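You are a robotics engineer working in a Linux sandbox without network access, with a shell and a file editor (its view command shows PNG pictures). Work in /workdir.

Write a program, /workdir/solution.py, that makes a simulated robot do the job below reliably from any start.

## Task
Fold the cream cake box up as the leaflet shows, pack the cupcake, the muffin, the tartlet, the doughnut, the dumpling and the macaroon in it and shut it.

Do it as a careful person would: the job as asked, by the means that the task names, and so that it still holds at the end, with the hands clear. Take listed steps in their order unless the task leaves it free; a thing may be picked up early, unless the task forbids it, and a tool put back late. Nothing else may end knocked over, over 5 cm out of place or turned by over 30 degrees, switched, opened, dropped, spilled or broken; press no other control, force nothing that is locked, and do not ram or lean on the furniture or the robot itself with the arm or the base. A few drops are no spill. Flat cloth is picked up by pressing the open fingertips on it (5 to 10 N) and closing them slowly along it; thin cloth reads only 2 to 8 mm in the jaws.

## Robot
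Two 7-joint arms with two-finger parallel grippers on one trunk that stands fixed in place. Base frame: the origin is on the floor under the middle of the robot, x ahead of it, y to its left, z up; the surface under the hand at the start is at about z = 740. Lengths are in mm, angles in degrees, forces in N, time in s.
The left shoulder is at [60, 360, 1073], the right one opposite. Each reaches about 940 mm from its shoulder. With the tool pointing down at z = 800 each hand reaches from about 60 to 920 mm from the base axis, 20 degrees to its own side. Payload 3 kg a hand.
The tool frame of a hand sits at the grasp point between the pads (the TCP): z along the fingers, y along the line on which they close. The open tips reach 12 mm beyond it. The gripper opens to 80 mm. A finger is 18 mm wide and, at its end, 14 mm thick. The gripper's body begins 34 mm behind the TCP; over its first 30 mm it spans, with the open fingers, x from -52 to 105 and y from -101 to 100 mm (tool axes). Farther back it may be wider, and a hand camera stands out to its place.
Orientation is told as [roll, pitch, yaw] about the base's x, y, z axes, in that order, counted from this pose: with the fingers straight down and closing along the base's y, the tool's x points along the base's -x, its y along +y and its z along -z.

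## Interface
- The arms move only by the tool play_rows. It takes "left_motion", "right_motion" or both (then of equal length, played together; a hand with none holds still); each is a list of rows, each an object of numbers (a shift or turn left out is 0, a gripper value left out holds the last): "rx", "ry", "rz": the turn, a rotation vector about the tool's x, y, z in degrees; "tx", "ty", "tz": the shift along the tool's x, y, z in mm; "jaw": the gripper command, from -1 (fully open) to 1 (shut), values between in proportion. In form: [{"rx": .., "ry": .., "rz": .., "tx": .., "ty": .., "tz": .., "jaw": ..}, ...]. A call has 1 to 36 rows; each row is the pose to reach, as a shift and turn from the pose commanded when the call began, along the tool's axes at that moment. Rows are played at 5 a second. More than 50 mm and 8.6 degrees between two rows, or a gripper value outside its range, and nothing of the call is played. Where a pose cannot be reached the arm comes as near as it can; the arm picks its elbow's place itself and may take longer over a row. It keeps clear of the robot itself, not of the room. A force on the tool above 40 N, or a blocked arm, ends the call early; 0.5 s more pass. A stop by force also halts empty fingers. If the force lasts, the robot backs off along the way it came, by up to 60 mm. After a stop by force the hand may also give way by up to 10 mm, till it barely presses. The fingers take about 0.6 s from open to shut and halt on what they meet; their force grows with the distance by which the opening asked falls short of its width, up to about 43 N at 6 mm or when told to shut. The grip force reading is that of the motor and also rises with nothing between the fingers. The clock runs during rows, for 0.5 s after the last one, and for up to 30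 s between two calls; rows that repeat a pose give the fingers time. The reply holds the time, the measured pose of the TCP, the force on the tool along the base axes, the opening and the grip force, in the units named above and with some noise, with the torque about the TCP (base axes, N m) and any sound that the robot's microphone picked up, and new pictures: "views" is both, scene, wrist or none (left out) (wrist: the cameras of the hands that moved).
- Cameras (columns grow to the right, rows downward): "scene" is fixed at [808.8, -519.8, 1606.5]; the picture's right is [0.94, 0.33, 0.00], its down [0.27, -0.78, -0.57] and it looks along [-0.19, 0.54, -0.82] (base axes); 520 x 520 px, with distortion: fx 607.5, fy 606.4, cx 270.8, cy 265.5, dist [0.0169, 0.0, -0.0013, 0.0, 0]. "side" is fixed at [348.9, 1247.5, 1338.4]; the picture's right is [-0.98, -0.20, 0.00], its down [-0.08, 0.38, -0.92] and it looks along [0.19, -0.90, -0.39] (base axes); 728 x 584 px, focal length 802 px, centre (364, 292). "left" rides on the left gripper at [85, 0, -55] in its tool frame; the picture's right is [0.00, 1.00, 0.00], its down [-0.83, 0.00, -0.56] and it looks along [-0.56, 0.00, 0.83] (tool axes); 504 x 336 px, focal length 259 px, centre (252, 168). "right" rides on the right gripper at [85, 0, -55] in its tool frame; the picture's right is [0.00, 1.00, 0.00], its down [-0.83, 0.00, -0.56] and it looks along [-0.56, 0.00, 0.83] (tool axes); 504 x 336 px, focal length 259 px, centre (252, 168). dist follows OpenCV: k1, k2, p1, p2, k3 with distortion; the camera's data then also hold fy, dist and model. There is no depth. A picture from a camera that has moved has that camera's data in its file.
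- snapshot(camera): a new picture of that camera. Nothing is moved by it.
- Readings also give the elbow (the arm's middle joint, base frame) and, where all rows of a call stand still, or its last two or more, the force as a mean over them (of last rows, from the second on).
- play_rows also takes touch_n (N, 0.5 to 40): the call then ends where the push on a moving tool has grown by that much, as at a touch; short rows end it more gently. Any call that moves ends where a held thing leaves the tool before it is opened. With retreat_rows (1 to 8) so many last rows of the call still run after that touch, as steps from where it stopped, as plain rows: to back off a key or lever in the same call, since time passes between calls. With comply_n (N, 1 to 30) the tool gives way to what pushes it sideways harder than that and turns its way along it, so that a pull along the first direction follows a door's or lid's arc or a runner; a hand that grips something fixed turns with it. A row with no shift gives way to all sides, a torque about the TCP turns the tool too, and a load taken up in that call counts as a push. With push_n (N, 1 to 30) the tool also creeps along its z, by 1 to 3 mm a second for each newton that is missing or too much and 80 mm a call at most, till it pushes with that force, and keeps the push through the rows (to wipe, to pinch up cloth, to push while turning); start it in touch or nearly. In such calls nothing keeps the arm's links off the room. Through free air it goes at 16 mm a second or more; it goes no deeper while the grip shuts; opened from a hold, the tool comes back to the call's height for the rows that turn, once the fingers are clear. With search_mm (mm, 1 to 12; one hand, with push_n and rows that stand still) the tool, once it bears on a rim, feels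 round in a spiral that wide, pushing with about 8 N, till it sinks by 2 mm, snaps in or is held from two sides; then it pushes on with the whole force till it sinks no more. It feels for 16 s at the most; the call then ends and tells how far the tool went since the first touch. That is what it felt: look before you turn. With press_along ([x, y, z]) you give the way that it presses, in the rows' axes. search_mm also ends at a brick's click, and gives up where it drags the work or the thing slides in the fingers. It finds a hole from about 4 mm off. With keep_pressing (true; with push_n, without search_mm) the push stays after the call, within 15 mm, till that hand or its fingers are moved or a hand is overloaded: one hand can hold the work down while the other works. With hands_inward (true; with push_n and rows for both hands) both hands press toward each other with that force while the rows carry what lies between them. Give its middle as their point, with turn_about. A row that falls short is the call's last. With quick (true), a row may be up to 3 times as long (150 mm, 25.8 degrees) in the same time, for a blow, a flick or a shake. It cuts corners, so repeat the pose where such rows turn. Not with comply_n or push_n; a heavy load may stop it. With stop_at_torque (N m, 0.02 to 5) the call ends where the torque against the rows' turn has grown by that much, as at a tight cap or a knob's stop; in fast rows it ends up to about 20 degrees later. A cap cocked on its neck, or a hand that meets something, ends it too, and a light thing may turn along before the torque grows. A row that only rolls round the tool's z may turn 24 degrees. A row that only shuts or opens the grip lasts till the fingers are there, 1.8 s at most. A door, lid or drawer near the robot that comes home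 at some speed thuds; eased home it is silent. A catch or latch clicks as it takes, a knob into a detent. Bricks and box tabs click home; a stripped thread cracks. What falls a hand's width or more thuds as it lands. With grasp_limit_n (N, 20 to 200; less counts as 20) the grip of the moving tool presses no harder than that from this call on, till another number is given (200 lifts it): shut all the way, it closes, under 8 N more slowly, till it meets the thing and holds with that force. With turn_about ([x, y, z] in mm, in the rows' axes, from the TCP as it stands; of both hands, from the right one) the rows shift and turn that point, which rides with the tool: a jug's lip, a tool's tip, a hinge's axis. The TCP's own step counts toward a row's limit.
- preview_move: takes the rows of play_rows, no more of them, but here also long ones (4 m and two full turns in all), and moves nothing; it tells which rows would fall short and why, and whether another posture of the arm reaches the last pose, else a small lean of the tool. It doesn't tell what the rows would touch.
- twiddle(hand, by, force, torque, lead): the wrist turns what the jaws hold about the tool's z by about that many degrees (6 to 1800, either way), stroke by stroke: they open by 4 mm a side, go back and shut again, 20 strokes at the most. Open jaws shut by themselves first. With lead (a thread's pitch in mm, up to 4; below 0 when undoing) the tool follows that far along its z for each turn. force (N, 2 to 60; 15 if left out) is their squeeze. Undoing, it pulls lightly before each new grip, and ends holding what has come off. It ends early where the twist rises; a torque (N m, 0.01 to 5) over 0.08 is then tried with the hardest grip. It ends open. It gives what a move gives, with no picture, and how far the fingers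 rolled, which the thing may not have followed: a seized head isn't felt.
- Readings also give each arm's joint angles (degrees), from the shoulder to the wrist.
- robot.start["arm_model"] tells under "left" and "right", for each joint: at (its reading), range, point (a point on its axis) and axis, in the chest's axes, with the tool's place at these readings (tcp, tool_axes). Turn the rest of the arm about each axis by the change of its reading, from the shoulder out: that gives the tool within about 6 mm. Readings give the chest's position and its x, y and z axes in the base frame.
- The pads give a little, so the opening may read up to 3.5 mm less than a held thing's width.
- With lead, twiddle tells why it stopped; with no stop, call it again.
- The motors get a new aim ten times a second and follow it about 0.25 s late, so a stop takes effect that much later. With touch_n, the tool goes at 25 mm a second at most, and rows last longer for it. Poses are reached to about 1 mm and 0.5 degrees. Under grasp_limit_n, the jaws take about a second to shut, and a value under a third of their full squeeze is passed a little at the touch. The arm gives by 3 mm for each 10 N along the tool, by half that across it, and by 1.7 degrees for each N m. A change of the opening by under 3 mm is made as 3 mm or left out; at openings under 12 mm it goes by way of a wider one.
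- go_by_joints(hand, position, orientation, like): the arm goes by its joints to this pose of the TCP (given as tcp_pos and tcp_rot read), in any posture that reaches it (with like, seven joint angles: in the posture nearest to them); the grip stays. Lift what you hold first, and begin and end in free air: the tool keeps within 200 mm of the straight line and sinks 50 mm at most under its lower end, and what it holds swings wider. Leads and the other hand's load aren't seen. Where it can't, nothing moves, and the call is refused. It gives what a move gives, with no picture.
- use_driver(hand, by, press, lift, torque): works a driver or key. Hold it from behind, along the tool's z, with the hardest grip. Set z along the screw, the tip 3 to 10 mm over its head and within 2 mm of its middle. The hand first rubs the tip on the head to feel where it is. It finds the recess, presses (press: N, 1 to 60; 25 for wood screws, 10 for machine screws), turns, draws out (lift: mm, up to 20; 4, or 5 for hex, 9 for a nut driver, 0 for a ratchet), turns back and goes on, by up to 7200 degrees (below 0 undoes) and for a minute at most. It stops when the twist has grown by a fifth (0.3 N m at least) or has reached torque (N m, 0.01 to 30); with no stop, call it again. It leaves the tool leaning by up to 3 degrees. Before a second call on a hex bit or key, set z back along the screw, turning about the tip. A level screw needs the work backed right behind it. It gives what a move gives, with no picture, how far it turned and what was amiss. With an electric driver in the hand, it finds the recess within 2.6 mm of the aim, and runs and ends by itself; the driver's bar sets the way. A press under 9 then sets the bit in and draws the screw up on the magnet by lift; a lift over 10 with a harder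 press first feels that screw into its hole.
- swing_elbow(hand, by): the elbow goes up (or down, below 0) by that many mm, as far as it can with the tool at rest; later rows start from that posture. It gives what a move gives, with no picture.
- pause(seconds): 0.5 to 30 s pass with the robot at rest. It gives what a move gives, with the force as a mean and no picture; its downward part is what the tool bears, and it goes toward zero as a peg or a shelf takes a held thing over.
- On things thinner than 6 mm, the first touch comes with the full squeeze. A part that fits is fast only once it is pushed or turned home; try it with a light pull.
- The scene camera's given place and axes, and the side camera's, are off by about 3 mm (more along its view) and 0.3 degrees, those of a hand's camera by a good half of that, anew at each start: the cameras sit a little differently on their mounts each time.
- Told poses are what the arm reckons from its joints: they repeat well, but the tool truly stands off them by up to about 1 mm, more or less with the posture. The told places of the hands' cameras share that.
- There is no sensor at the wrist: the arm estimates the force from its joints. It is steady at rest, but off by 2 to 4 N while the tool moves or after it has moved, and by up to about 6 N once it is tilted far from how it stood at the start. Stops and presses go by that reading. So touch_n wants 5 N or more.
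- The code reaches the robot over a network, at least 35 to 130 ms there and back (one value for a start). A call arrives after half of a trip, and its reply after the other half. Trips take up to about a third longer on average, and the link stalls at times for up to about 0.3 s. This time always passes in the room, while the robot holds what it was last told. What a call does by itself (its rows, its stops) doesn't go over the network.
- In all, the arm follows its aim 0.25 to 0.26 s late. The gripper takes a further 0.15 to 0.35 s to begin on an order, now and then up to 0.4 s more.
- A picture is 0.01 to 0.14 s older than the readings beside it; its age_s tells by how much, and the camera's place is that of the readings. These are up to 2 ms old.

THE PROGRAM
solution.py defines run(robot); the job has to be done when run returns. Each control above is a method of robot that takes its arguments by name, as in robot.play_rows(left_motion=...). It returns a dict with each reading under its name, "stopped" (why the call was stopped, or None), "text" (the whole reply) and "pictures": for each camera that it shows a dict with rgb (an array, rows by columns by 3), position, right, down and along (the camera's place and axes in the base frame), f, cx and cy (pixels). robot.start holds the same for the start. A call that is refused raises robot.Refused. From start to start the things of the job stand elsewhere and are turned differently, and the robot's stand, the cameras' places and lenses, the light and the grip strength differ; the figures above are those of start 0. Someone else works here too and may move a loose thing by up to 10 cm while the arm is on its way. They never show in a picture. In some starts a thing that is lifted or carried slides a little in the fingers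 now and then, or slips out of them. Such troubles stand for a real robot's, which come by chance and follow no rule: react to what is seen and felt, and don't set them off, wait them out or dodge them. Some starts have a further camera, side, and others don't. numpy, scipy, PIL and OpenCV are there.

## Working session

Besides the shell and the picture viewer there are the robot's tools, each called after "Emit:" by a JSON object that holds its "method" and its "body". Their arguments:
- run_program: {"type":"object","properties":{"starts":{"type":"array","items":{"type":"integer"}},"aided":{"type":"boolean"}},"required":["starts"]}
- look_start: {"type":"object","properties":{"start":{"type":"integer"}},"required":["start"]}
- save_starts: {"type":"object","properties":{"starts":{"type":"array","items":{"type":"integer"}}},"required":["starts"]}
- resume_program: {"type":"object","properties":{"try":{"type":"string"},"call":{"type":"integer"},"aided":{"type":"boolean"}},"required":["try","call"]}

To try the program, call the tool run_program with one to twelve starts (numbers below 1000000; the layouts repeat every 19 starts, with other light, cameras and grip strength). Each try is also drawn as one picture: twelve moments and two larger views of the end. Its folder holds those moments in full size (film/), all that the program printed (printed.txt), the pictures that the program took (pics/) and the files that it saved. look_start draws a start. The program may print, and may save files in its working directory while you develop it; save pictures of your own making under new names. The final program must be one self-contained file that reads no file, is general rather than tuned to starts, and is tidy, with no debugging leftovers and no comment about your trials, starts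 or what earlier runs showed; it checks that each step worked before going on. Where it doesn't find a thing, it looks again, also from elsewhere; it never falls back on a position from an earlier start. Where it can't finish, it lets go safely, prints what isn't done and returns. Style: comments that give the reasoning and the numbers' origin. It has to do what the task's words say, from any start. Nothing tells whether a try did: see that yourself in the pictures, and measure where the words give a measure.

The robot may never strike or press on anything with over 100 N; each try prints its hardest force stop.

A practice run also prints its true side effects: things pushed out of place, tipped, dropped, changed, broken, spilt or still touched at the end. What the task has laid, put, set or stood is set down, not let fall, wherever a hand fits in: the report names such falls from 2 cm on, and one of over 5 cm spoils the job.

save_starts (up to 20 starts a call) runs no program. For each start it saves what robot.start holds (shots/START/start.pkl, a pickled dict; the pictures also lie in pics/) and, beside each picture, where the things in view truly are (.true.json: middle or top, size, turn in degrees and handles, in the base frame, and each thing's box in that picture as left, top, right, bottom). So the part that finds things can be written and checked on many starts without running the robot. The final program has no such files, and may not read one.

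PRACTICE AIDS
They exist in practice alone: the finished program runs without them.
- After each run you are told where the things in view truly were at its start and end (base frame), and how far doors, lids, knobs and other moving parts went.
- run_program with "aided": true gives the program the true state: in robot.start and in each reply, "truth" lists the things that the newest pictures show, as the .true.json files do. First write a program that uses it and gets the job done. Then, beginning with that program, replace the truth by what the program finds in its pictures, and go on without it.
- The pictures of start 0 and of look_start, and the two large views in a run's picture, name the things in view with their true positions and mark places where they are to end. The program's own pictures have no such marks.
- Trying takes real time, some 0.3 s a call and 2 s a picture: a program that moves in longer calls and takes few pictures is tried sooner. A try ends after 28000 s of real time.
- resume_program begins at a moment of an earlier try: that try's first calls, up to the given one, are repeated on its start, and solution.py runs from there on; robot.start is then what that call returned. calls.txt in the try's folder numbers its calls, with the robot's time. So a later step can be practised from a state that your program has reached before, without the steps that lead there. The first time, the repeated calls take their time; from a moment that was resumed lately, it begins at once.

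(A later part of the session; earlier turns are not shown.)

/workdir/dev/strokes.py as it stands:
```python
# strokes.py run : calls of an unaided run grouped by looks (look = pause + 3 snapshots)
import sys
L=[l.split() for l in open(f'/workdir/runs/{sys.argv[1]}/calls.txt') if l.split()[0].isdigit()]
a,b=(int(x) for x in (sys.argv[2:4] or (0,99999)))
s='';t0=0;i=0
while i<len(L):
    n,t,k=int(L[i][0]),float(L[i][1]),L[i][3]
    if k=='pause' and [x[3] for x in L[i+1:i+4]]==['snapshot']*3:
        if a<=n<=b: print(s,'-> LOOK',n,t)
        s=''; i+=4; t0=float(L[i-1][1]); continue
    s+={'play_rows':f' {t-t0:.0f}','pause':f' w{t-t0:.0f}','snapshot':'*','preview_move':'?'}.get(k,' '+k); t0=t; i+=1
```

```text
truly, at the start (base frame, mm): cream cake box middle [552.0, 118.0, 741.0], turned -9.0 degrees; cupcake middle [383.0, -326.0, 754.0], turned -102.0 degrees; cream cake box inside top [552.0, 120.0, 743.0], turned -9.0 degrees; muffin middle [615.0, -231.0, 755.0], turned 42.0 degrees; tartlet middle [656.0, -146.0, 752.0], turned -150.0 degrees; doughnut middle [534.0, -325.0, 754.0], turned -160.0 degrees; dumpling middle [522.0, -151.0, 755.0], turned 54.0 degrees; macaroon middle [455.0, -370.0, 755.0], turned 89.0 degrees; cream cake box left side middle [433.0, 137.0, 741.0], turned to 0.0 degrees (shut 90.0, open 0.0); cream cake box front wall middle [537.0, 21.0, 741.0], turned to -0.0 degrees (shut 90.0, open 0.0); cream cake box left front ear middle [417.0, 38.0, 741.0], turned to -0.0 degrees (shut 90.0, open 0.0); cream cake box back wall middle [568.0, 215.0, 741.0], turned to -0.0 degrees (shut 90.0, open 0.0); cream cake box wall top middle [533.0, -4.0, 741.0], turned to -0.0 degrees (shut 90.0, open 0.0); cream cake box left back ear middle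 [449.0, 233.0, 741.0], turned to 0.0 degrees (shut 90.0, open 0.0); cream cake box inner wall middle [529.0, -28.0, 741.0], turned to 0.0 degrees (shut 90.0, open 0.0); cream cake box right side middle [671.0, 99.0, 741.0], turned to 0.0 degrees (shut 90.0, open 0.0)
truly, at the end (base frame, mm): cream cake box middle [544.0, 134.0, 741.0], turned -6.0 degrees; cupcake middle [589.0, 108.0, 757.0], turned -101.0 degrees; cream cake box inside top [544.0, 136.0, 743.0], turned -6.0 degrees; muffin middle [491.0, 171.0, 758.0], turned 42.0 degrees; tartlet middle [599.0, 158.0, 755.0], turned -150.0 degrees; doughnut middle [540.0, 112.0, 757.0], turned -160.0 degrees; dumpling middle [546.0, 168.0, 758.0], turned 54.0 degrees; macaroon middle [484.0, 119.0, 758.0], turned 89.0 degrees; cream cake box back wall middle [552.0, 211.0, 763.0], turned to 87.6 degrees (shut 90.0, open 0.0); cream cake box left back ear middle [477.0, 215.0, 763.0], turned to 89.4 degrees (shut 90.0, open 0.0); cream cake box right back ear middle [626.0, 199.0, 763.0], turned to 89.4 degrees (shut 90.0, open 0.0); cream cake box wall top middle [536.0, 61.0, 785.0], turned to 87.4 degrees (shut 90.0, open 0.0); cream cake box lid middle [544.0, 141.0, 782.0], turned to 94.7 degrees (shut 90.0, open 0.0); cream cake box front wall middle [536.0, 57.0, 763.0], turned to 89.3 degrees (shut 90.0, open 0.0); cream cake box inner wall middle [536.0, 65.0, 764.0], turned to 91.7 degrees (shut 90.0, open 0.0); cream cake box right front ear middle [608.0, 53.0, 763.0], turned to 89.5 degrees (shut 90.0, open 0.0)
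truly, parts that move: cream cake box left side turns from 90 (shut) to 0 (open) degrees: 0 at the start, 0 to 150.1 on the way, 89.5 at the end; cream cake box front wall turns from 90 (shut) to 0 (open) degrees: -0 at the start, -0.1 to 90.6 on the way, 89.3 at the end; cream cake box left front ear turns from 90 (shut) to 0 (open) degrees: -0 at the start, -42.9 to 129.9 on the way, 89.5 at the end; cream cake box back wall turns from 90 (shut) to 0 (open) degrees: -0 at the start, -0.1 to 90.6 on the way, 87.6 at the end; cream cake box wall top turns from 90 (shut) to 0 (open) degrees: -0 at the start, -0 to 98.7 on the way, 87.4 at the end; cream cake box left back ear turns from 90 (shut) to 0 (open) degrees: 0 at the start, -42.9 to 141.4 on the way, 89.4 at the end; cream cake box inner wall turns from 90 (shut) to 0 (open) degrees: 0 at the start, -1.4 to 106.2 on the way, 91.7 at the end; cream cake box right side turns from 90 (shut) to 0 (open) degrees: 0 at the start, 0 to 153.5 on the way, 89.5 at the end
Setback: a pose was out of reach
Setback: a pose was out of reach
Setback: stopped in row 2 (right hand): the force on the tool passed its limit at 40 N (the readings are from after the stop); the commanded pose is now the measured one
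The box is folded, packed and shut.

start 5037: the program ran to its end; ended at 1502 s after 929 calls; force stops 1, the hardest at 40 N; side effects: none; picture: runs/158_start5037/film.png
truly, at the start (base frame, mm): cream cake box middle [508.0, 101.0, 741.0], turned 3.0 degrees; cupcake middle [413.0, -88.0, 754.0], turned 136.0 degrees; cream cake box inside top [508.0, 102.0, 743.0], turned 3.0 degrees; muffin middle [713.0, -21.0, 755.0], turned 141.0 degrees; tartlet middle [433.0, -195.0, 752.0], turned -25.0 degrees; doughnut middle [570.0, -135.0, 754.0], turned 98.0 degrees; dumpling middle [720.0, 69.0, 755.0], turned 6.0 degrees; macaroon middle [654.0, -188.0, 755.0], turned 100.0 degrees; cream cake box inner wall middle [515.0, -47.0, 741.0], turned to -0.0 degrees (shut 90.0, open 0.0); cream cake box back wall middle [503.0, 199.0, 741.0], turned to -0.0 degrees (shut 90.0, open 0.0); cream cake box lid middle [499.0, 292.0, 741.0], turned to 0.0 degrees (shut 90.0, open 0.0); cream cake box wall top middle [514.0, -22.0, 741.0], turned to -0.0 degrees (shut 90.0, open 0.0); cream cake box right lid wing middle [609.0, 300.0, 741.0], turned to 0.0 degrees (shut 90.0, open 0.0); cream cake box right back ear middle [624.0, 204.0, 741.0], turned to 0.0 degrees (shut 90.0, open 0.0); cream cake box front wall middle [513.0, 2.0, 741.0], turned to -0.0 degrees (shut 90.0, open 0.0); cream cake box lid flap middle [494.0, 380.0, 741.0], turned to 0.0 degrees (shut 90.0, open 0.0)
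truly, at the end (base frame, mm): cream cake box middle [518.0, 166.0, 741.0], turned -3.0 degrees; cupcake middle [461.0, 201.0, 757.0], turned 136.0 degrees; cream cake box inside top [518.0, 167.0, 743.0], turned -3.0 degrees; muffin middle [573.0, 193.0, 758.0], turned 141.0 degrees; tartlet middle [567.0, 141.0, 755.0], turned -25.0 degrees; doughnut middle [516.0, 145.0, 757.0], turned 98.0 degrees; dumpling middle [521.0, 199.0, 758.0], turned 5.0 degrees; macaroon middle [464.0, 148.0, 758.0], turned 100.0 degrees; cream cake box back wall middle [523.0, 243.0, 763.0], turned to 87.8 degrees (shut 90.0, open 0.0); cream cake box right back ear middle [597.0, 235.0, 763.0], turned to 89.4 degrees (shut 90.0, open 0.0); cream cake box left back ear middle [448.0, 244.0, 763.0], turned to 89.4 degrees (shut 90.0, open 0.0); cream cake box wall top middle [513.0, 92.0, 785.0], turned to 84.2 degrees (shut 90.0, open 0.0); cream cake box lid middle [518.0, 172.0, 784.0], turned to 92.7 degrees (shut 90.0, open 0.0); cream cake box front wall middle [513.0, 89.0, 763.0], turned to 89.3 degrees (shut 90.0, open 0.0); cream cake box lid flap middle [514.0, 100.0, 766.0], turned to 87.0 degrees (shut 90.0, open 0.0); cream cake box inner wall middle [514.0, 96.0, 764.0], turned to 94.8 degrees (shut 90.0, open 0.0)
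truly, parts that move: cream cake box inner wall turns from 90 (shut) to 0 (open) degrees: -0 at the start, -1.4 to 103.6 on the way, 94.8 at the end; cream cake box back wall turns from 90 (shut) to 0 (open) degrees: -0 at the start, -0.1 to 90.6 on the way, 87.8 at the end; cream cake box lid turns from 90 (shut) to 0 (open) degrees: 0 at the start, -2.2 to 92.7 on the way, 92.7 at the end; cream cake box wall top turns from 90 (shut) to 0 (open) degrees: -0 at the start, -0 to 98.7 on the way, 84.2 at the end; cream cake box right lid wing turns from 90 (shut) to 0 (open) degrees: 0 at the start, 0 to 155.7 on the way, 87.3 at the end; cream cake box right back ear turns from 90 (shut) to 0 (open) degrees: 0 at the start, -63.1 to 142.2 on the way, 89.4 at the end; cream cake box front wall turns from 90 (shut) to 0 (open) degrees: -0 at the start, -0.1 to 90.6 on the way, 89.3 at the end; cream cake box lid flap turns from 90 (shut) to 0 (open) degrees: 0 at the start, 0 to 108.9 on the way, 87 at the end
Setback: a pose was out of reach
Setback: a pose was out of reach
Setback: stopped in row 2 (right hand): the force on the tool passed its limit at 40 N (the readings are from after the stop); the commanded pose is now the measured one
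The box is folded, packed and shut.

start 5038: the program ran to its end; ended at 1503 s after 853 calls; force stops 0; side effects: none; picture: runs/158_start5038/film.png
truly, at the start (base frame, mm): cream cake box middle [700.0, 170.0, 741.0], turned -16.0 degrees; cupcake middle [646.0, -133.0, 754.0], turned 88.0 degrees; cream cake box inside top [700.0, 172.0, 743.0], turned -16.0 degrees; muffin middle [528.0, -93.0, 755.0], turned 71.0 degrees; tartlet middle [565.0, -221.0, 752.0], turned -165.0 degrees; doughnut middle [800.0, -245.0, 754.0], turned -129.0 degrees; dumpling middle [624.0, -60.0, 755.0], turned 104.0 degrees; macaroon middle [769.0, -102.0, 755.0], turned 109.0 degrees; cream cake box left side middle [584.0, 204.0, 741.0], turned to 0.0 degrees (shut 90.0, open 0.0); cream cake box left front ear middle [556.0, 108.0, 741.0], turned to -0.0 degrees (shut 90.0, open 0.0); cream cake box left back ear middle [612.0, 298.0, 741.0], turned to 0.0 degrees (shut 90.0, open 0.0); cream cake box front wall middle [672.0, 76.0, 741.0], turned to -0.0 degrees (shut 90.0, open 0.0); cream cake box wall top middle [665.0, 52.0, 741.0], turned to -0.0 degrees (shut 90.0, open 0.0); cream cake box back wall middle [728.0, 264.0, 741.0], turned to -0.0 degrees (shut 90.0, open 0.0); cream cake box inner wall middle [658.0, 29.0, 741.0], turned to 0.0 degrees (shut 90.0, open 0.0); cream cake box left lid wing middle [648.0, 388.0, 741.0], turned to 0.0 degrees (shut 90.0, open 0.0)
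truly, at the end (base frame, mm): cream cake box middle [636.0, 104.0, 741.0], turned -13.0 degrees; cupcake middle [588.0, 148.0, 757.0], turned 88.0 degrees; cream cake box inside top [636.0, 106.0, 743.0], turned -13.0 degrees; muffin middle [695.0, 124.0, 758.0], turned 70.0 degrees; tartlet middle [681.0, 72.0, 755.0], turned -165.0 degrees; doughnut middle [577.0, 93.0, 757.0], turned -130.0 degrees; dumpling middle [642.0, 138.0, 758.0], turned 105.0 degrees; macaroon middle [629.0, 85.0, 758.0], turned 108.0 degrees; cream cake box back wall middle [653.0, 180.0, 763.0], turned to 87.1 degrees (shut 90.0, open 0.0); cream cake box right back ear middle [725.0, 159.0, 763.0], turned to 89.3 degrees (shut 90.0, open 0.0); cream cake box left back ear middle [579.0, 192.0, 763.0], turned to 89.3 degrees (shut 90.0, open 0.0); cream cake box wall top middle [619.0, 32.0, 785.0], turned to 80.8 degrees (shut 90.0, open 0.0); cream cake box lid middle [637.0, 111.0, 783.0], turned to 94.3 degrees (shut 90.0, open 0.0); cream cake box right front ear middle [690.0, 17.0, 763.0], turned to 89.5 degrees (shut 90.0, open 0.0); cream cake box front wall middle [619.0, 29.0, 763.0], turned to 89.4 degrees (shut 90.0, open 0.0); cream cake box inner wall middle [620.0, 36.0, 764.0], turned to 98.1 degrees (shut 90.0, open 0.0)
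truly, parts that move: cream cake box left side turns from 90 (shut) to 0 (open) degrees: 0 at the start, 0 to 152.6 on the way, 89.4 at the end; cream cake box left front ear turns from 90 (shut) to 0 (open) degrees: -0 at the start, -44.7 to 131 on the way, 89.5 at the end; cream cake box left back ear turns from 90 (shut) to 0 (open) degrees: 0 at the start, -45.2 to 141.7 on the way, 89.3 at the end; cream cake box front wall turns from 90 (shut) to 0 (open) degrees: -0 at the start, -0 to 91.8 on the way, 89.4 at the end; cream cake box wall top turns from 90 (shut) to 0 (open) degrees: -0 at the start, -0.2 to 95.2 on the way, 80.8 at the end; cream cake box back wall turns from 90 (shut) to 0 (open) degrees: -0 at the start, -0.1 to 90.6 on the way, 87.1 at the end; cream cake box inner wall turns from 90 (shut) to 0 (open) degrees: 0 at the start, -0.1 to 108.1 on the way, 98.1 at the end; cream cake box left lid wing turns from 90 (shut) to 0 (open) degrees: 0 at the start, 0 to 159.9 on the way, 90 at the end
The box is folded, packed and shut.

start 5039: the program ran to its end; ended at 1427 s after 884 calls; force stops 0; side effects: none; picture: runs/158_start5039/film.png
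truly, at the start (base frame, mm): cream cake box middle [584.0, 150.0, 741.0], turned 0.0 degrees; cupcake middle [465.0, -120.0, 754.0], turned 124.0 degrees; cream cake box inside top [584.0, 152.0, 743.0], turned 0.0 degrees; muffin middle [565.0, -83.0, 755.0], turned 15.0 degrees; tartlet middle [477.0, -212.0, 752.0], turned -88.0 degrees; doughnut middle [648.0, -83.0, 754.0], turned 21.0 degrees; dumpling middle [593.0, -291.0, 755.0], turned -113.0 degrees; macaroon middle [612.0, -189.0, 755.0], turned -29.0 degrees; cream cake box left side middle [463.0, 151.0, 741.0], turned to 0.0 degrees (shut 90.0, open 0.0); cream cake box left front ear middle [463.0, 51.0, 741.0], turned to -0.0 degrees (shut 90.0, open 0.0); cream cake box left back ear middle [464.0, 249.0, 741.0], turned to 0.0 degrees (shut 90.0, open 0.0); cream cake box front wall middle [583.0, 52.0, 741.0], turned to -0.0 degrees (shut 90.0, open 0.0); cream cake box back wall middle [585.0, 249.0, 741.0], turned to -0.0 degrees (shut 90.0, open 0.0); cream cake box wall top middle [583.0, 27.0, 741.0], turned to -0.0 degrees (shut 90.0, open 0.0); cream cake box inner wall middle [583.0, 3.0, 741.0], turned to 0.0 degrees (shut 90.0, open 0.0); cream cake box left lid wing middle [474.0, 345.0, 741.0], turned to 0.0 degrees (shut 90.0, open 0.0)
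truly, at the end (base frame, mm): cream cake box middle [547.0, 160.0, 741.0], turned -5.0 degrees; cupcake middle [495.0, 197.0, 757.0], turned 124.0 degrees; cream cake box inside top [547.0, 162.0, 743.0], turned -5.0 degrees; muffin middle [548.0, 193.0, 758.0], turned 15.0 degrees; tartlet middle [598.0, 133.0, 755.0], turned -89.0 degrees; doughnut middle [605.0, 185.0, 757.0], turned 21.0 degrees; dumpling middle [491.0, 145.0, 758.0], turned -114.0 degrees; macaroon middle [547.0, 142.0, 758.0], turned -29.0 degrees; cream cake box back wall middle [554.0, 238.0, 763.0], turned to 87.2 degrees (shut 90.0, open 0.0); cream cake box left back ear middle [479.0, 240.0, 763.0], turned to 89.4 degrees (shut 90.0, open 0.0); cream cake box right back ear middle [628.0, 227.0, 763.0], turned to 89.4 degrees (shut 90.0, open 0.0); cream cake box wall top middle [541.0, 87.0, 785.0], turned to 87.0 degrees (shut 90.0, open 0.0); cream cake box lid middle [548.0, 167.0, 781.0], turned to 95.4 degrees (shut 90.0, open 0.0); cream cake box front wall middle [540.0, 84.0, 763.0], turned to 89.3 degrees (shut 90.0, open 0.0); cream cake box inner wall middle [541.0, 91.0, 764.0], turned to 92.0 degrees (shut 90.0, open 0.0); cream cake box right front ear middle [612.0, 81.0, 763.0], turned to 89.5 degrees (shut 90.0, open 0.0)
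truly, parts that move: cream cake box left side turns from 90 (shut) to 0 (open) degrees: 0 at the start, 0 to 152.1 on the way, 89.6 at the end; cream cake box left front ear turns from 90 (shut) to 0 (open) degrees: -0 at the start, -42.5 to 130.3 on the way, 89.5 at the end; cream cake box left back ear turns from 90 (shut) to 0 (open) degrees: 0 at the start, -43 to 142.4 on the way, 89.4 at the end; cream cake box front wall turns from 90 (shut) to 0 (open) degrees: -0 at the start, -0.1 to 90.6 on the way, 89.3 at the end; cream cake box back wall turns from 90 (shut) to 0 (open) degrees: -0 at the start, -0.1 to 90.6 on the way, 87.2 at the end; cream cake box wall top turns from 90 (shut) to 0 (open) degrees: -0 at the start, -0 to 98.6 on the way, 87 at the end; cream cake box inner wall turns from 90 (shut) to 0 (open) degrees: 0 at the start, -1.4 to 101.2 on the way, 92 at the end; cream cake box left lid wing turns from 90 (shut) to 0 (open) degrees: 0 at the start, 0 to 162.5 on the way, 89.4 at the end
The box is folded, packed and shut.
```

```bash
cd /workdir && cp -r src dev/src_158 && cp solution.py dev/solution_158.py && ls && ls -d */158* 2>/dev/null; ls tries 2>/dev/null | tail -15; cat dev/lib.py
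```

```text
__pycache__
dev
pics
runs
shots
solution.py
src
start0
runs/158_start5028
runs/158_start5029
runs/158_start5030
runs/158_start5031
runs/158_start5032
runs/158_start5033
runs/158_start5034
runs/158_start5035
runs/158_start5036
runs/158_start5037
runs/158_start5038
runs/158_start5039
import glob,pickle,json,time,sys
exec(''.join(open(f).read() for f in sorted(glob.glob('/workdir/src/[a-y]_*.py'))))
np.set_printoptions(suppress=True,linewidth=200,precision=1)
def draw(view,shapes,sc=1.5,pts=()):
    im=cv2.resize(np.ascontiguousarray(np.asarray(view.picture['rgb'])[...,::-1]),None,fx=sc,fy=sc,interpolation=cv2.INTER_CUBIC)
    for sh in shapes:
        px=view.project(np.vstack(sh)); mix,P,out=view.silhouette(sh,px); e=view.edges(P,out,3)
        for q,x in zip(P,e): cv2.circle(im,tuple(int(round(v)) for v in (q+.5)*sc-.5),1,(255,0,0) if abs(x)<1.2 else (0,0,255),-1)
    for p in pts:
        for q in view.project(p):
            if np.isfinite(q).all(): cv2.circle(im,tuple(int(round(v)) for v in (q+.5)*sc-.5),1,(255,0,255),-1)
    return im
def tile(ims,cols,f='/workdir/dev/a.png'):
    H=max(i.shape[0] for i in ims); W=max(i.shape[1] for i in ims)
    ims=[cv2.copyMakeBorder(i,0,H-i.shape[0],0,W-i.shape[1],0) for i in ims]
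    while len(ims)%cols: ims.append(ims[0]*0)
    cv2.imwrite(f,np.vstack([np.hstack(ims[i:i+cols]) for i in range(0,len(ims),cols)]))
def shot(n,cams=('scene','left','right')):
    s=pickle.load(open(f'/workdir/shots/{n}/start.pkl','rb')); T={t['name']:t for c in('scene','side','left','right') for t in json.load(open(f'/workdir/shots/{n}/pics/000_{c}.true.json'))['things']}
    return [View(c,s['pictures'][c],np.zeros(6)) for c in cams],T,s
FOOD=('cupcake','muffin','tartlet','doughnut','dumpling','macaroon')
def load(run,v):
    d=pickle.load(open(f'/workdir/runs/{run}/v{v:03}.pkl','rb')); st=d['state']
    class R:
        Refused=KeyError
        start=dict(st['reply'],arm_model=st['arm_model'])
        def preview_move(s,**k): return {'text':''}
    s=Job(R()); s.aim={h:Pose(*p) for h,p in st['aim'].items()}; s.box=Box(*st['box']); s.__dict__.update(st['keep'])
    return s,[View(n,p,s.mounts[n]) for n,p in d['pics'].items()],d['T']
def pic(run,name):
    p=json.load(open(f'/workdir/runs/{run}/pics/{name}.json')); p['rgb']=cv2.imread(f'/workdir/runs/{run}/pics/{name}.png')[...,::-1]; p['position']=np.array(p['position'])
    return View(name.split('_')[1],p,np.zeros(6))
def snaps(run,call,n=3):
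    """views taken by snapshot calls from that call number on"""
    import os
    C=[int(l.split()[0]) for l in open(f'/workdir/runs/{run}/calls.txt') if 'snapshot' in l]
    N=sorted((os.path.basename(f)[:-4] for f in glob.glob(f'/workdir/runs/{run}/pics/*.png')),key=lambda x:int(x.split('_')[0])); N=[x for x in N if not x.startswith('000_')]
    assert len(N)==len(C); i=C.index(call); return [pic(run,x) for x in N[i:i+n]]
def looks(run):
    L=[l.split() for l in open(f'/workdir/runs/{run}/calls.txt') if l.split()[0].isdigit()]
    return [int(L[i][0]) for i in range(len(L)) if L[i][3]=='pause' and [x[3] for x in L[i+1:i+4]]==['snapshot']*3]
def surveyed(run):
    """a Job that has done its survey on the pictures of an unaided run; j.at(call) feeds it a later look"""
    n=int(run.split('start')[1]); st=pickle.load(open(f'/workdir/shots/{n%19}/start.pkl','rb'))
    st['pictures']={c:pic(run,'000_'+c).picture for c in CAMERAS}
    class R:
        Refused=KeyError; start=st
        def preview_move(s,**k): return {'text':''}
    class J(Job):
        def look_from(s,g):
            V=snaps(run,s.queue.pop(0)+1) if s.queue else s.V
            for v in V: v.mount=s.mounts[v.name]
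            s.V=V; return list(V)
        def at(s,call,guesses=()):
            s.queue=[call]; s.guesses=list(guesses); s.look(); return s.V
    j=J(R()); j.queue=looks(run)[:2]; j.survey(); return j
```

```bash
cd /workdir && cat src/f_look.py
```

```text
# ---------------------------------------------------------------------------- keeping track
CAMERAS = ('scene',) + HANDS               # the side camera isn't always there


class Watcher(Planner):
    """Looks where everything is and how far the creases are folded."""

    def __init__(self, robot):
        super().__init__(robot)
        self.mounts = {name: np.zeros(6) for name in CAMERAS}
        self.table = None
        self.leaflet = np.zeros((0, 3))
        self.loose = []                     # pastries on the table
        self.boxed = []                     # pastries in the box
        self.vacant = []                    # where a hand has gone for one in vain
        self.guesses = []                   # what the last stroke may have made of the creases
        self.doubted = None                 # the box as it was thought to lie at the last alarm
        self.holder = None

    def views(self, *names):
        return [View(name, self.robot.snapshot(camera=name)['pictures'][name], self.mounts[name]) for name in names]

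    def let_go(self):
        for hand in HANDS:
            if 0 < self.aim[hand].w < 24:   # a stroke was cut short while it pinched the card
                self.move(hand, [self.aim[hand]._replace(w=34)] * 4)
        if self.holder:
            hand, self.holder = self.holder.hand, None
            here = self.pose(hand)._replace(w=self.aim[hand].w)
            self.move(hand, [here, shifted(here, 8 * UP)], 4)

    def look_from(self, goals):
        legs = self.legs(goals) or self.legs(goals, pinch=9) or self.legs(goals, pinch=20)
        if legs is None:
            self.unwind()
            raise Setback('the arms were in a tangle')
        self.follow(legs)
        self.wait(0.5)
        for hand in goals:
            self.reckon_anew(hand)
        return self.views('scene', *goals)

    def look_out(self):
        """Both hands draw back over the ends of the box and look along it, so that no camera's sight is barred."""
        self.let_go()
        middle = self.box.point(0, 30, 300 if self.box.angles['back wall'] > 30 else 235)
        return self.look_from({'left': Pose(middle + [0, 200, 0], upright(-90), 80),
                               'right': Pose(middle + [0, -230, 0], upright(90), 80)})

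    def look_round(self, reach):
        """Pictures from high up, `reach` mm ahead of the shoulders, that take in the whole table."""
        return self.look_from({hand: Pose(np.array([arm.shoulder[0] + reach, 0.8 * arm.shoulder[1], TABLE + 330]), upright(0), 80)
                               for hand, arm in self.arms.items()})

    def survey(self):
        """Finds everything. The flat blank also serves as a target that shows how the cameras sit."""
        def blank_in(views):
            # From afar, the blank's two ends look much alike.
            both = [fit_box(views, search_box(views, Box(570, 100, yaw), (280, 400, 88))) for yaw in (0, 180)]
            return max(both, key=lambda box: agreement(views, box_shape(box), 4))

        views = [View(name, self.robot.start['pictures'][name], self.mounts[name]) for name in CAMERAS]
        self.box = blank_in(views)
        self.note_leaflet(views)
        views = views[1:] + self.look_round(300)[1:] + self.look_out()
        self.box = fit_box(views, blank_in(views), mounts=True)
        if not borne_out(views, box_shape(self.box)):
            raise Setback('the blank is not to be seen')
        self.note_leaflet(views)
        self.table = find_table(views)
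        self.note_pastries(views)

    def note_leaflet(self, views):
        self.things = self.leaflet = placed(board(np.linspace(0, 1, 16), np.linspace(-1, 1, 22)), *find_leaflet(views, self.box))

    def pastries_in(self, views):
        card = [self.box.place(name, k * along_outline(panel.outline, 10) + (1 - k) * panel.outline.mean(0))
                for name, panel in PANELS.items() for k in (1, 0.7, 0.4, 0.1)]
        return find_pastries(views, np.vstack(card + [self.leaflet]), self.loose, self.vacant)

    def note_pastries(self, views):
        self.loose = self.pastries_in(views)[:PASTRIES - len(self.boxed)]
        self.avoid(self.loose + self.boxed)

    def strike_off(self, views):
        """Forgets the pastries that are seen to be gone, and tells how many they were."""
        count = len(self.loose)
        self.loose = [p for p in self.loose if bare_share(views, placed(circle(14, 15), *p)) < 0.3]
        self.avoid(self.loose + self.boxed)
        return count - len(self.loose)

    def avoid(self, pastries):
        self.things = np.vstack([self.leaflet] + [pastry_shape(*p)[0] for p in pastries])

    def look(self):
        """Brings all that is known up to date after a stroke."""
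        def shape_at(box):
            best = max((box.bent(guess) for guess in self.guesses + [{}]), key=lambda b: agreement(views, box_shape(b), 6))
            return fit_box(views, best, [name for name, angle in best.angles.items()
                                         if name in moved and ('ear' not in name or angle < 25)])

        moved = {name for guess in self.guesses for name in guess}
        moved |= {PANELS[name].parent for name in moved if 'ear' in name}
        views = self.look_out()
        afresh = fit_box(views, search_box(views, self.box, (160, 160, 48)))
        box = max((shape_at(shape_at(x)) for x in (self.box, afresh)), key=lambda x: agreement(views, box_shape(x), 3))
        if not borne_out(views, box_shape(box)):
            raise Setback('the box is not to be made out')
        ears = {name for guess in self.guesses for name, angle in guess.items() if 'ear' in name and angle >= 25}
        self.box = box.bent({name: ear_angle(views[1:], box, name) for name in ears})
        if box.angles['front wall'] > 80:
            # The wall stays up only with the inner wall tucked down, which also sets the sides and front ears.
            self.box = self.box.bent(TRAY)
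            if box.slope() < 60 or len(self.boxed) < PASTRIES:
                self.boxed = find_boxed(views[1:], box)
        self.guesses = []
        self.strike_off(views)
        if len(self.loose + self.boxed) < PASTRIES and 25 < box.slope() < 60:
            # In bright light the floor glares so that a pale pastry is lost on it. A hand close above shades it.
            close = self.look_from({'left': Pose(box.point(0, 0, 100), upright(box.yaw - 90), 80)})
            self.boxed = find_boxed(views[1:] + close[1:], box)
        # Seen at a slant, anything tall may pass for a pastry, so missing ones are sought from above.
        for reach in (300, 480):
            if len(self.loose + self.boxed) < PASTRIES:
                views += self.look_round(reach)
                self.note_pastries(views)
        if self.box.slope() > 160:
            self.look_along_lid()

    def look_along_lid(self):
        """From above, a lid that is a finger's width ajar looks shut. From low behind, it then tops the front wall."""
        views = self.look_from({'left': Pose(self.box.point(0, 230, 100), upright(self.box.yaw - 90, -20), 80)})[1:]
        boxes = [self.box.bent({'back wall': 88, 'lid': lid, 'lid flap': 85}) for lid in range(70, 95)]
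        scores = np.array([agreement(views, box_shape(box)) for box in boxes])
        self.box = boxes[np.flatnonzero(scores > scores.max() - 8)[-1]]

    def confirm(self, *hands):
        """A last, close look before a hand sets to work, in case the box has been moved meanwhile."""
        def shift(box):
            return np.linalg.norm(box.bent(self.box.angles).rim() - self.box.rim(), axis=1).max()

        views = self.views('scene', *hands)
        box = fit_box(views, self.box)
        # The arms hide much of the box, so this look may be 10 mm off, or mislead altogether. It is
        # not heeded if the full look after its last alarm has found the box in its old place.
        misleading, self.doubted = self.doubted and shift(self.doubted) < 5, None
        if not misleading and (shift(box) > 12 or not borne_out(views, box_shape(box), 7)):
            self.doubted = self.box
            raise Setback('the box seems to have been moved')
        return views
```

```bash
cd /workdir && cat runs/158_start5029/printed.txt; ls runs/158_start5029 runs/158_start5029/film; python3 dev/strokes.py 158_start5029 | head -150
```

```text
Setback: the box seems to have been moved
Setback: the box seems to have been moved
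Setback: the box seems to have been moved
Setback: a pastry has been moved
Setback: stopped in row 16 (left hand): the force on the tool passed its limit at 40 N (the readings are from after the stop); the commanded pose is now the measured one
Setback: the hands found no room at the right front ear
Setback: the box seems to have been moved
Setback: a pastry has been moved
Setback: the box seems to have been moved
Setback: a pastry has been moved
Setback: the box seems to have been moved
Setback: a pastry has been moved
Setback: the box seems to have been moved
Setback: the box seems to have been moved
Setback: the box seems to have been moved
Setback: the hands found no room at the front wall
Setback: the box seems to have been moved
Setback: a pastry has been moved
Setback: the box seems to have been moved
Setback: a pastry has been moved
Setback: the box seems to have been moved
The box is folded, packed and shut.
runs/158_start5029:
calls.txt
film
film.png
pics
printed.txt
solution.py

runs/158_start5029/film:
00_0s.png
01_879s.png
02_1352s.png
03_1586s.png
04_1763s.png
05_1904s.png
06_2002s.png
07_2054s.png
08_2101s.png
09_2150s.png
10_2234s.png
11_2295s.png
? 2 4 -> LOOK 4 11.4
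? 4 5 -> LOOK 11 21.4
? 6? 4**? 4 6 -> LOOK 24 52.6
? 6? 4** 8 7? 4 6 -> LOOK 39 90.8
? 6? 4**? 4 6 -> LOOK 52 113.8
?? 7 3? 3 1** 3 2 1 1 3 w4 2 1 2? 4 7 -> LOOK 77 161.8
?? 7 3? 3 1** 3 1 1 1 2 1 1 4 w4 2 1 2? 4 7 -> LOOK 105 213.1
?? 6 5? 3 1** 3 2 1 1 3 w4 2 1 2? 6 4 -> LOOK 130 263.6
???? 8 3? 3 1** 2? 7 3 -> LOOK 149 298.0
???? 8 3? 3 1** 2? 7 3 -> LOOK 168 331.6
? 4 5 -> LOOK 175 342.6
?? 4 7? 3 1** 4 1 1 1 2 1 1 1 3 w4 2 1 2? 6 4 -> LOOK 204 396.5
?? 5 4? 3 1** 8 5 2 w6 2 2? 4 5 -> LOOK 226 447.3
???????????? 3 4? 3 1** 8 4 2 w6 2 2? 3 4 -> LOOK 258 497.5
?? 3 3? 3 1** 2 5 w5 2 2? 4 3 -> LOOK 279 535.6
????? 6? 4** 4? 4 6 -> LOOK 297 567.0
????? 6? 4** 8 7? 4 6 -> LOOK 316 608.8
???? 3 3? 3 1** 2? 4 4 -> LOOK 335 633.2
???? 3 3? 3 1** 2? 4 4 -> LOOK 354 657.9
? 4 5 -> LOOK 361 668.7
?? 4 7? 3 1** 2? 4 4 -> LOOK 378 698.5
?????? 3 3? 3 1** 2? 4 4 -> LOOK 399 723.4
? 4 5 -> LOOK 406 734.4
?? 4 7? 3 1** 2? 4 4 -> LOOK 423 764.3
?????? 3 3? 3 1** 2? 4 4 -> LOOK 444 788.8
? 4 5 -> LOOK 451 799.7
?? 4 7????????? 4 1? 3 1** 2 6 w5 2 2? 4 5 -> LOOK 483 850.2
?? 3 4? 3 1** 2? 4 3 -> LOOK 500 879.0
?? 3 4? 3 1** 2 6 w5 2 2? 3 3 -> LOOK 521 916.4
?? 3 4? 3 1** 2 6 w5 1 2? 4 3 -> LOOK 542 955.0
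?? 3 4? 3 1** 2? 5 4 -> LOOK 559 982.2
?? 4 4? 3 1** 3 2 1 2 3 w4 2 1 2? 4 4 -> LOOK 584 1026.4
?? 3 4? 3 1** 3 2 2 1 3 w4 2 1 2? 4 4 -> LOOK 609 1070.0
?? 3 4? 3 1** 4 2 1 1 3 w4 2 1 2? 4 4 -> LOOK 634 1113.0
?? 3 4? 3 1** 4 2 1 1 3 w4 2 1 2? 4 4 -> LOOK 659 1156.1
?? 3 4? 3 1** 3 2 2 4 w4 2 1 2? 4 4 -> LOOK 683 1199.3
??? 6? 4**? 4 6 -> LOOK 698 1226.1
??? 6? 4** 6? 4 6 -> LOOK 714 1258.3
?? 3 4? 3 1** 2 4 2 1 1 2 1 1 1 1 1 1 1 1 2 3 4 3 2 4 2? 3 4 -> LOOK 751 1321.7
? 6? 4** 7? 4 5 -> LOOK 765 1352.2
?? 7 3? 3 1** 3 8 1 3 2? 7 4 -> LOOK 786 1397.7
?? 5 3? 3 1** 2 1 2 2 2 3 w4 2 1 2? 4 4 -> LOOK 812 1443.4
?? 3 3? 3 1** 2? 3 4 -> LOOK 829 1466.8
?? 3 3? 3 1** 2? 3 4 -> LOOK 846 1489.7
? 4 4 -> LOOK 853 1499.9
????? 5 4? 3 1** 2? 3 4 -> LOOK 873 1526.2
?? 3 3? 3 1** 2? 3 4 -> LOOK 890 1549.3
? 4 4 -> LOOK 897 1559.5
????? 5 4? 3 1** 2? 3 4 -> LOOK 917 1585.6
?? 3 3? 3 1** 4 7 w5 2 2 2? 3 4 -> LOOK 939 1627.3
?? 7 4? 3 1** 3 8 1 2 2? 7 4 -> LOOK 960 1672.0
?? 5 3? 3 1** 2 1 1 1 2 3 1 3 w4 2 1 2? 4 4 -> LOOK 988 1719.9
?? 3 3? 3 1** 3 8 w4 2 2 2? 3 4 -> LOOK 1010 1762.7
?? 3 4? 3 1** 3 1 1 2 1 1 1 4 w4 2 1 2? 4 4 -> LOOK 1038 1808.5
?????????????????? 5 3? 3 1** 3 8 2 2 2? 3 5 -> LOOK 1075 1852.0
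?? 2 6? 2 1** 2 2 5 w1 4 2? 7 3 -> LOOK 1097 1893.0
?? 2 2 w1** 2 w1** 3 3 w1 w1 w1 3 w1 w1 w1 2* 4*** 2 3? 2 4 -> LOOK 1132 1938.7
?? 2 3 w1** 2 w1** 3 4 w1 w1 w1 3 w1 w1 w1 2* 4*** 2 3? 3 4 -> LOOK 1167 1986.2
?? 5 5 w1** 2 w1** 3 4 w1 w1 w1 3 w1 w1 w1 2* 6*** 2 3? 4 5 -> LOOK 1202 2042.4
?? 2 4 w1** 2 w1** 3 3 w1 w1 w1 3 w1 w1 w1 2* 5*** 2 3? 2 4 -> LOOK 1237 2090.2
?? 2 3 w1** 2 w1** 3 4 w1 w1 w1 4 w1 w1 w1 2* 5*** 2 3? 2 4 -> LOOK 1272 2138.3
?? 2 4 w1** 1 w1** 3 3 w1 w1 w1 3 w1 w1 w1 2* 6*** 2 3? 2 4 -> LOOK 1307 2187.9
?? 3 6? 2 1** 1 2 6 w5 4 2? 8 4 -> LOOK 1329 2234.2
?? 4 4** 1 4 1 1 2 3 1 2 1 2 w6 5 1? 4 3 -> LOOK 1355 2283.8
```

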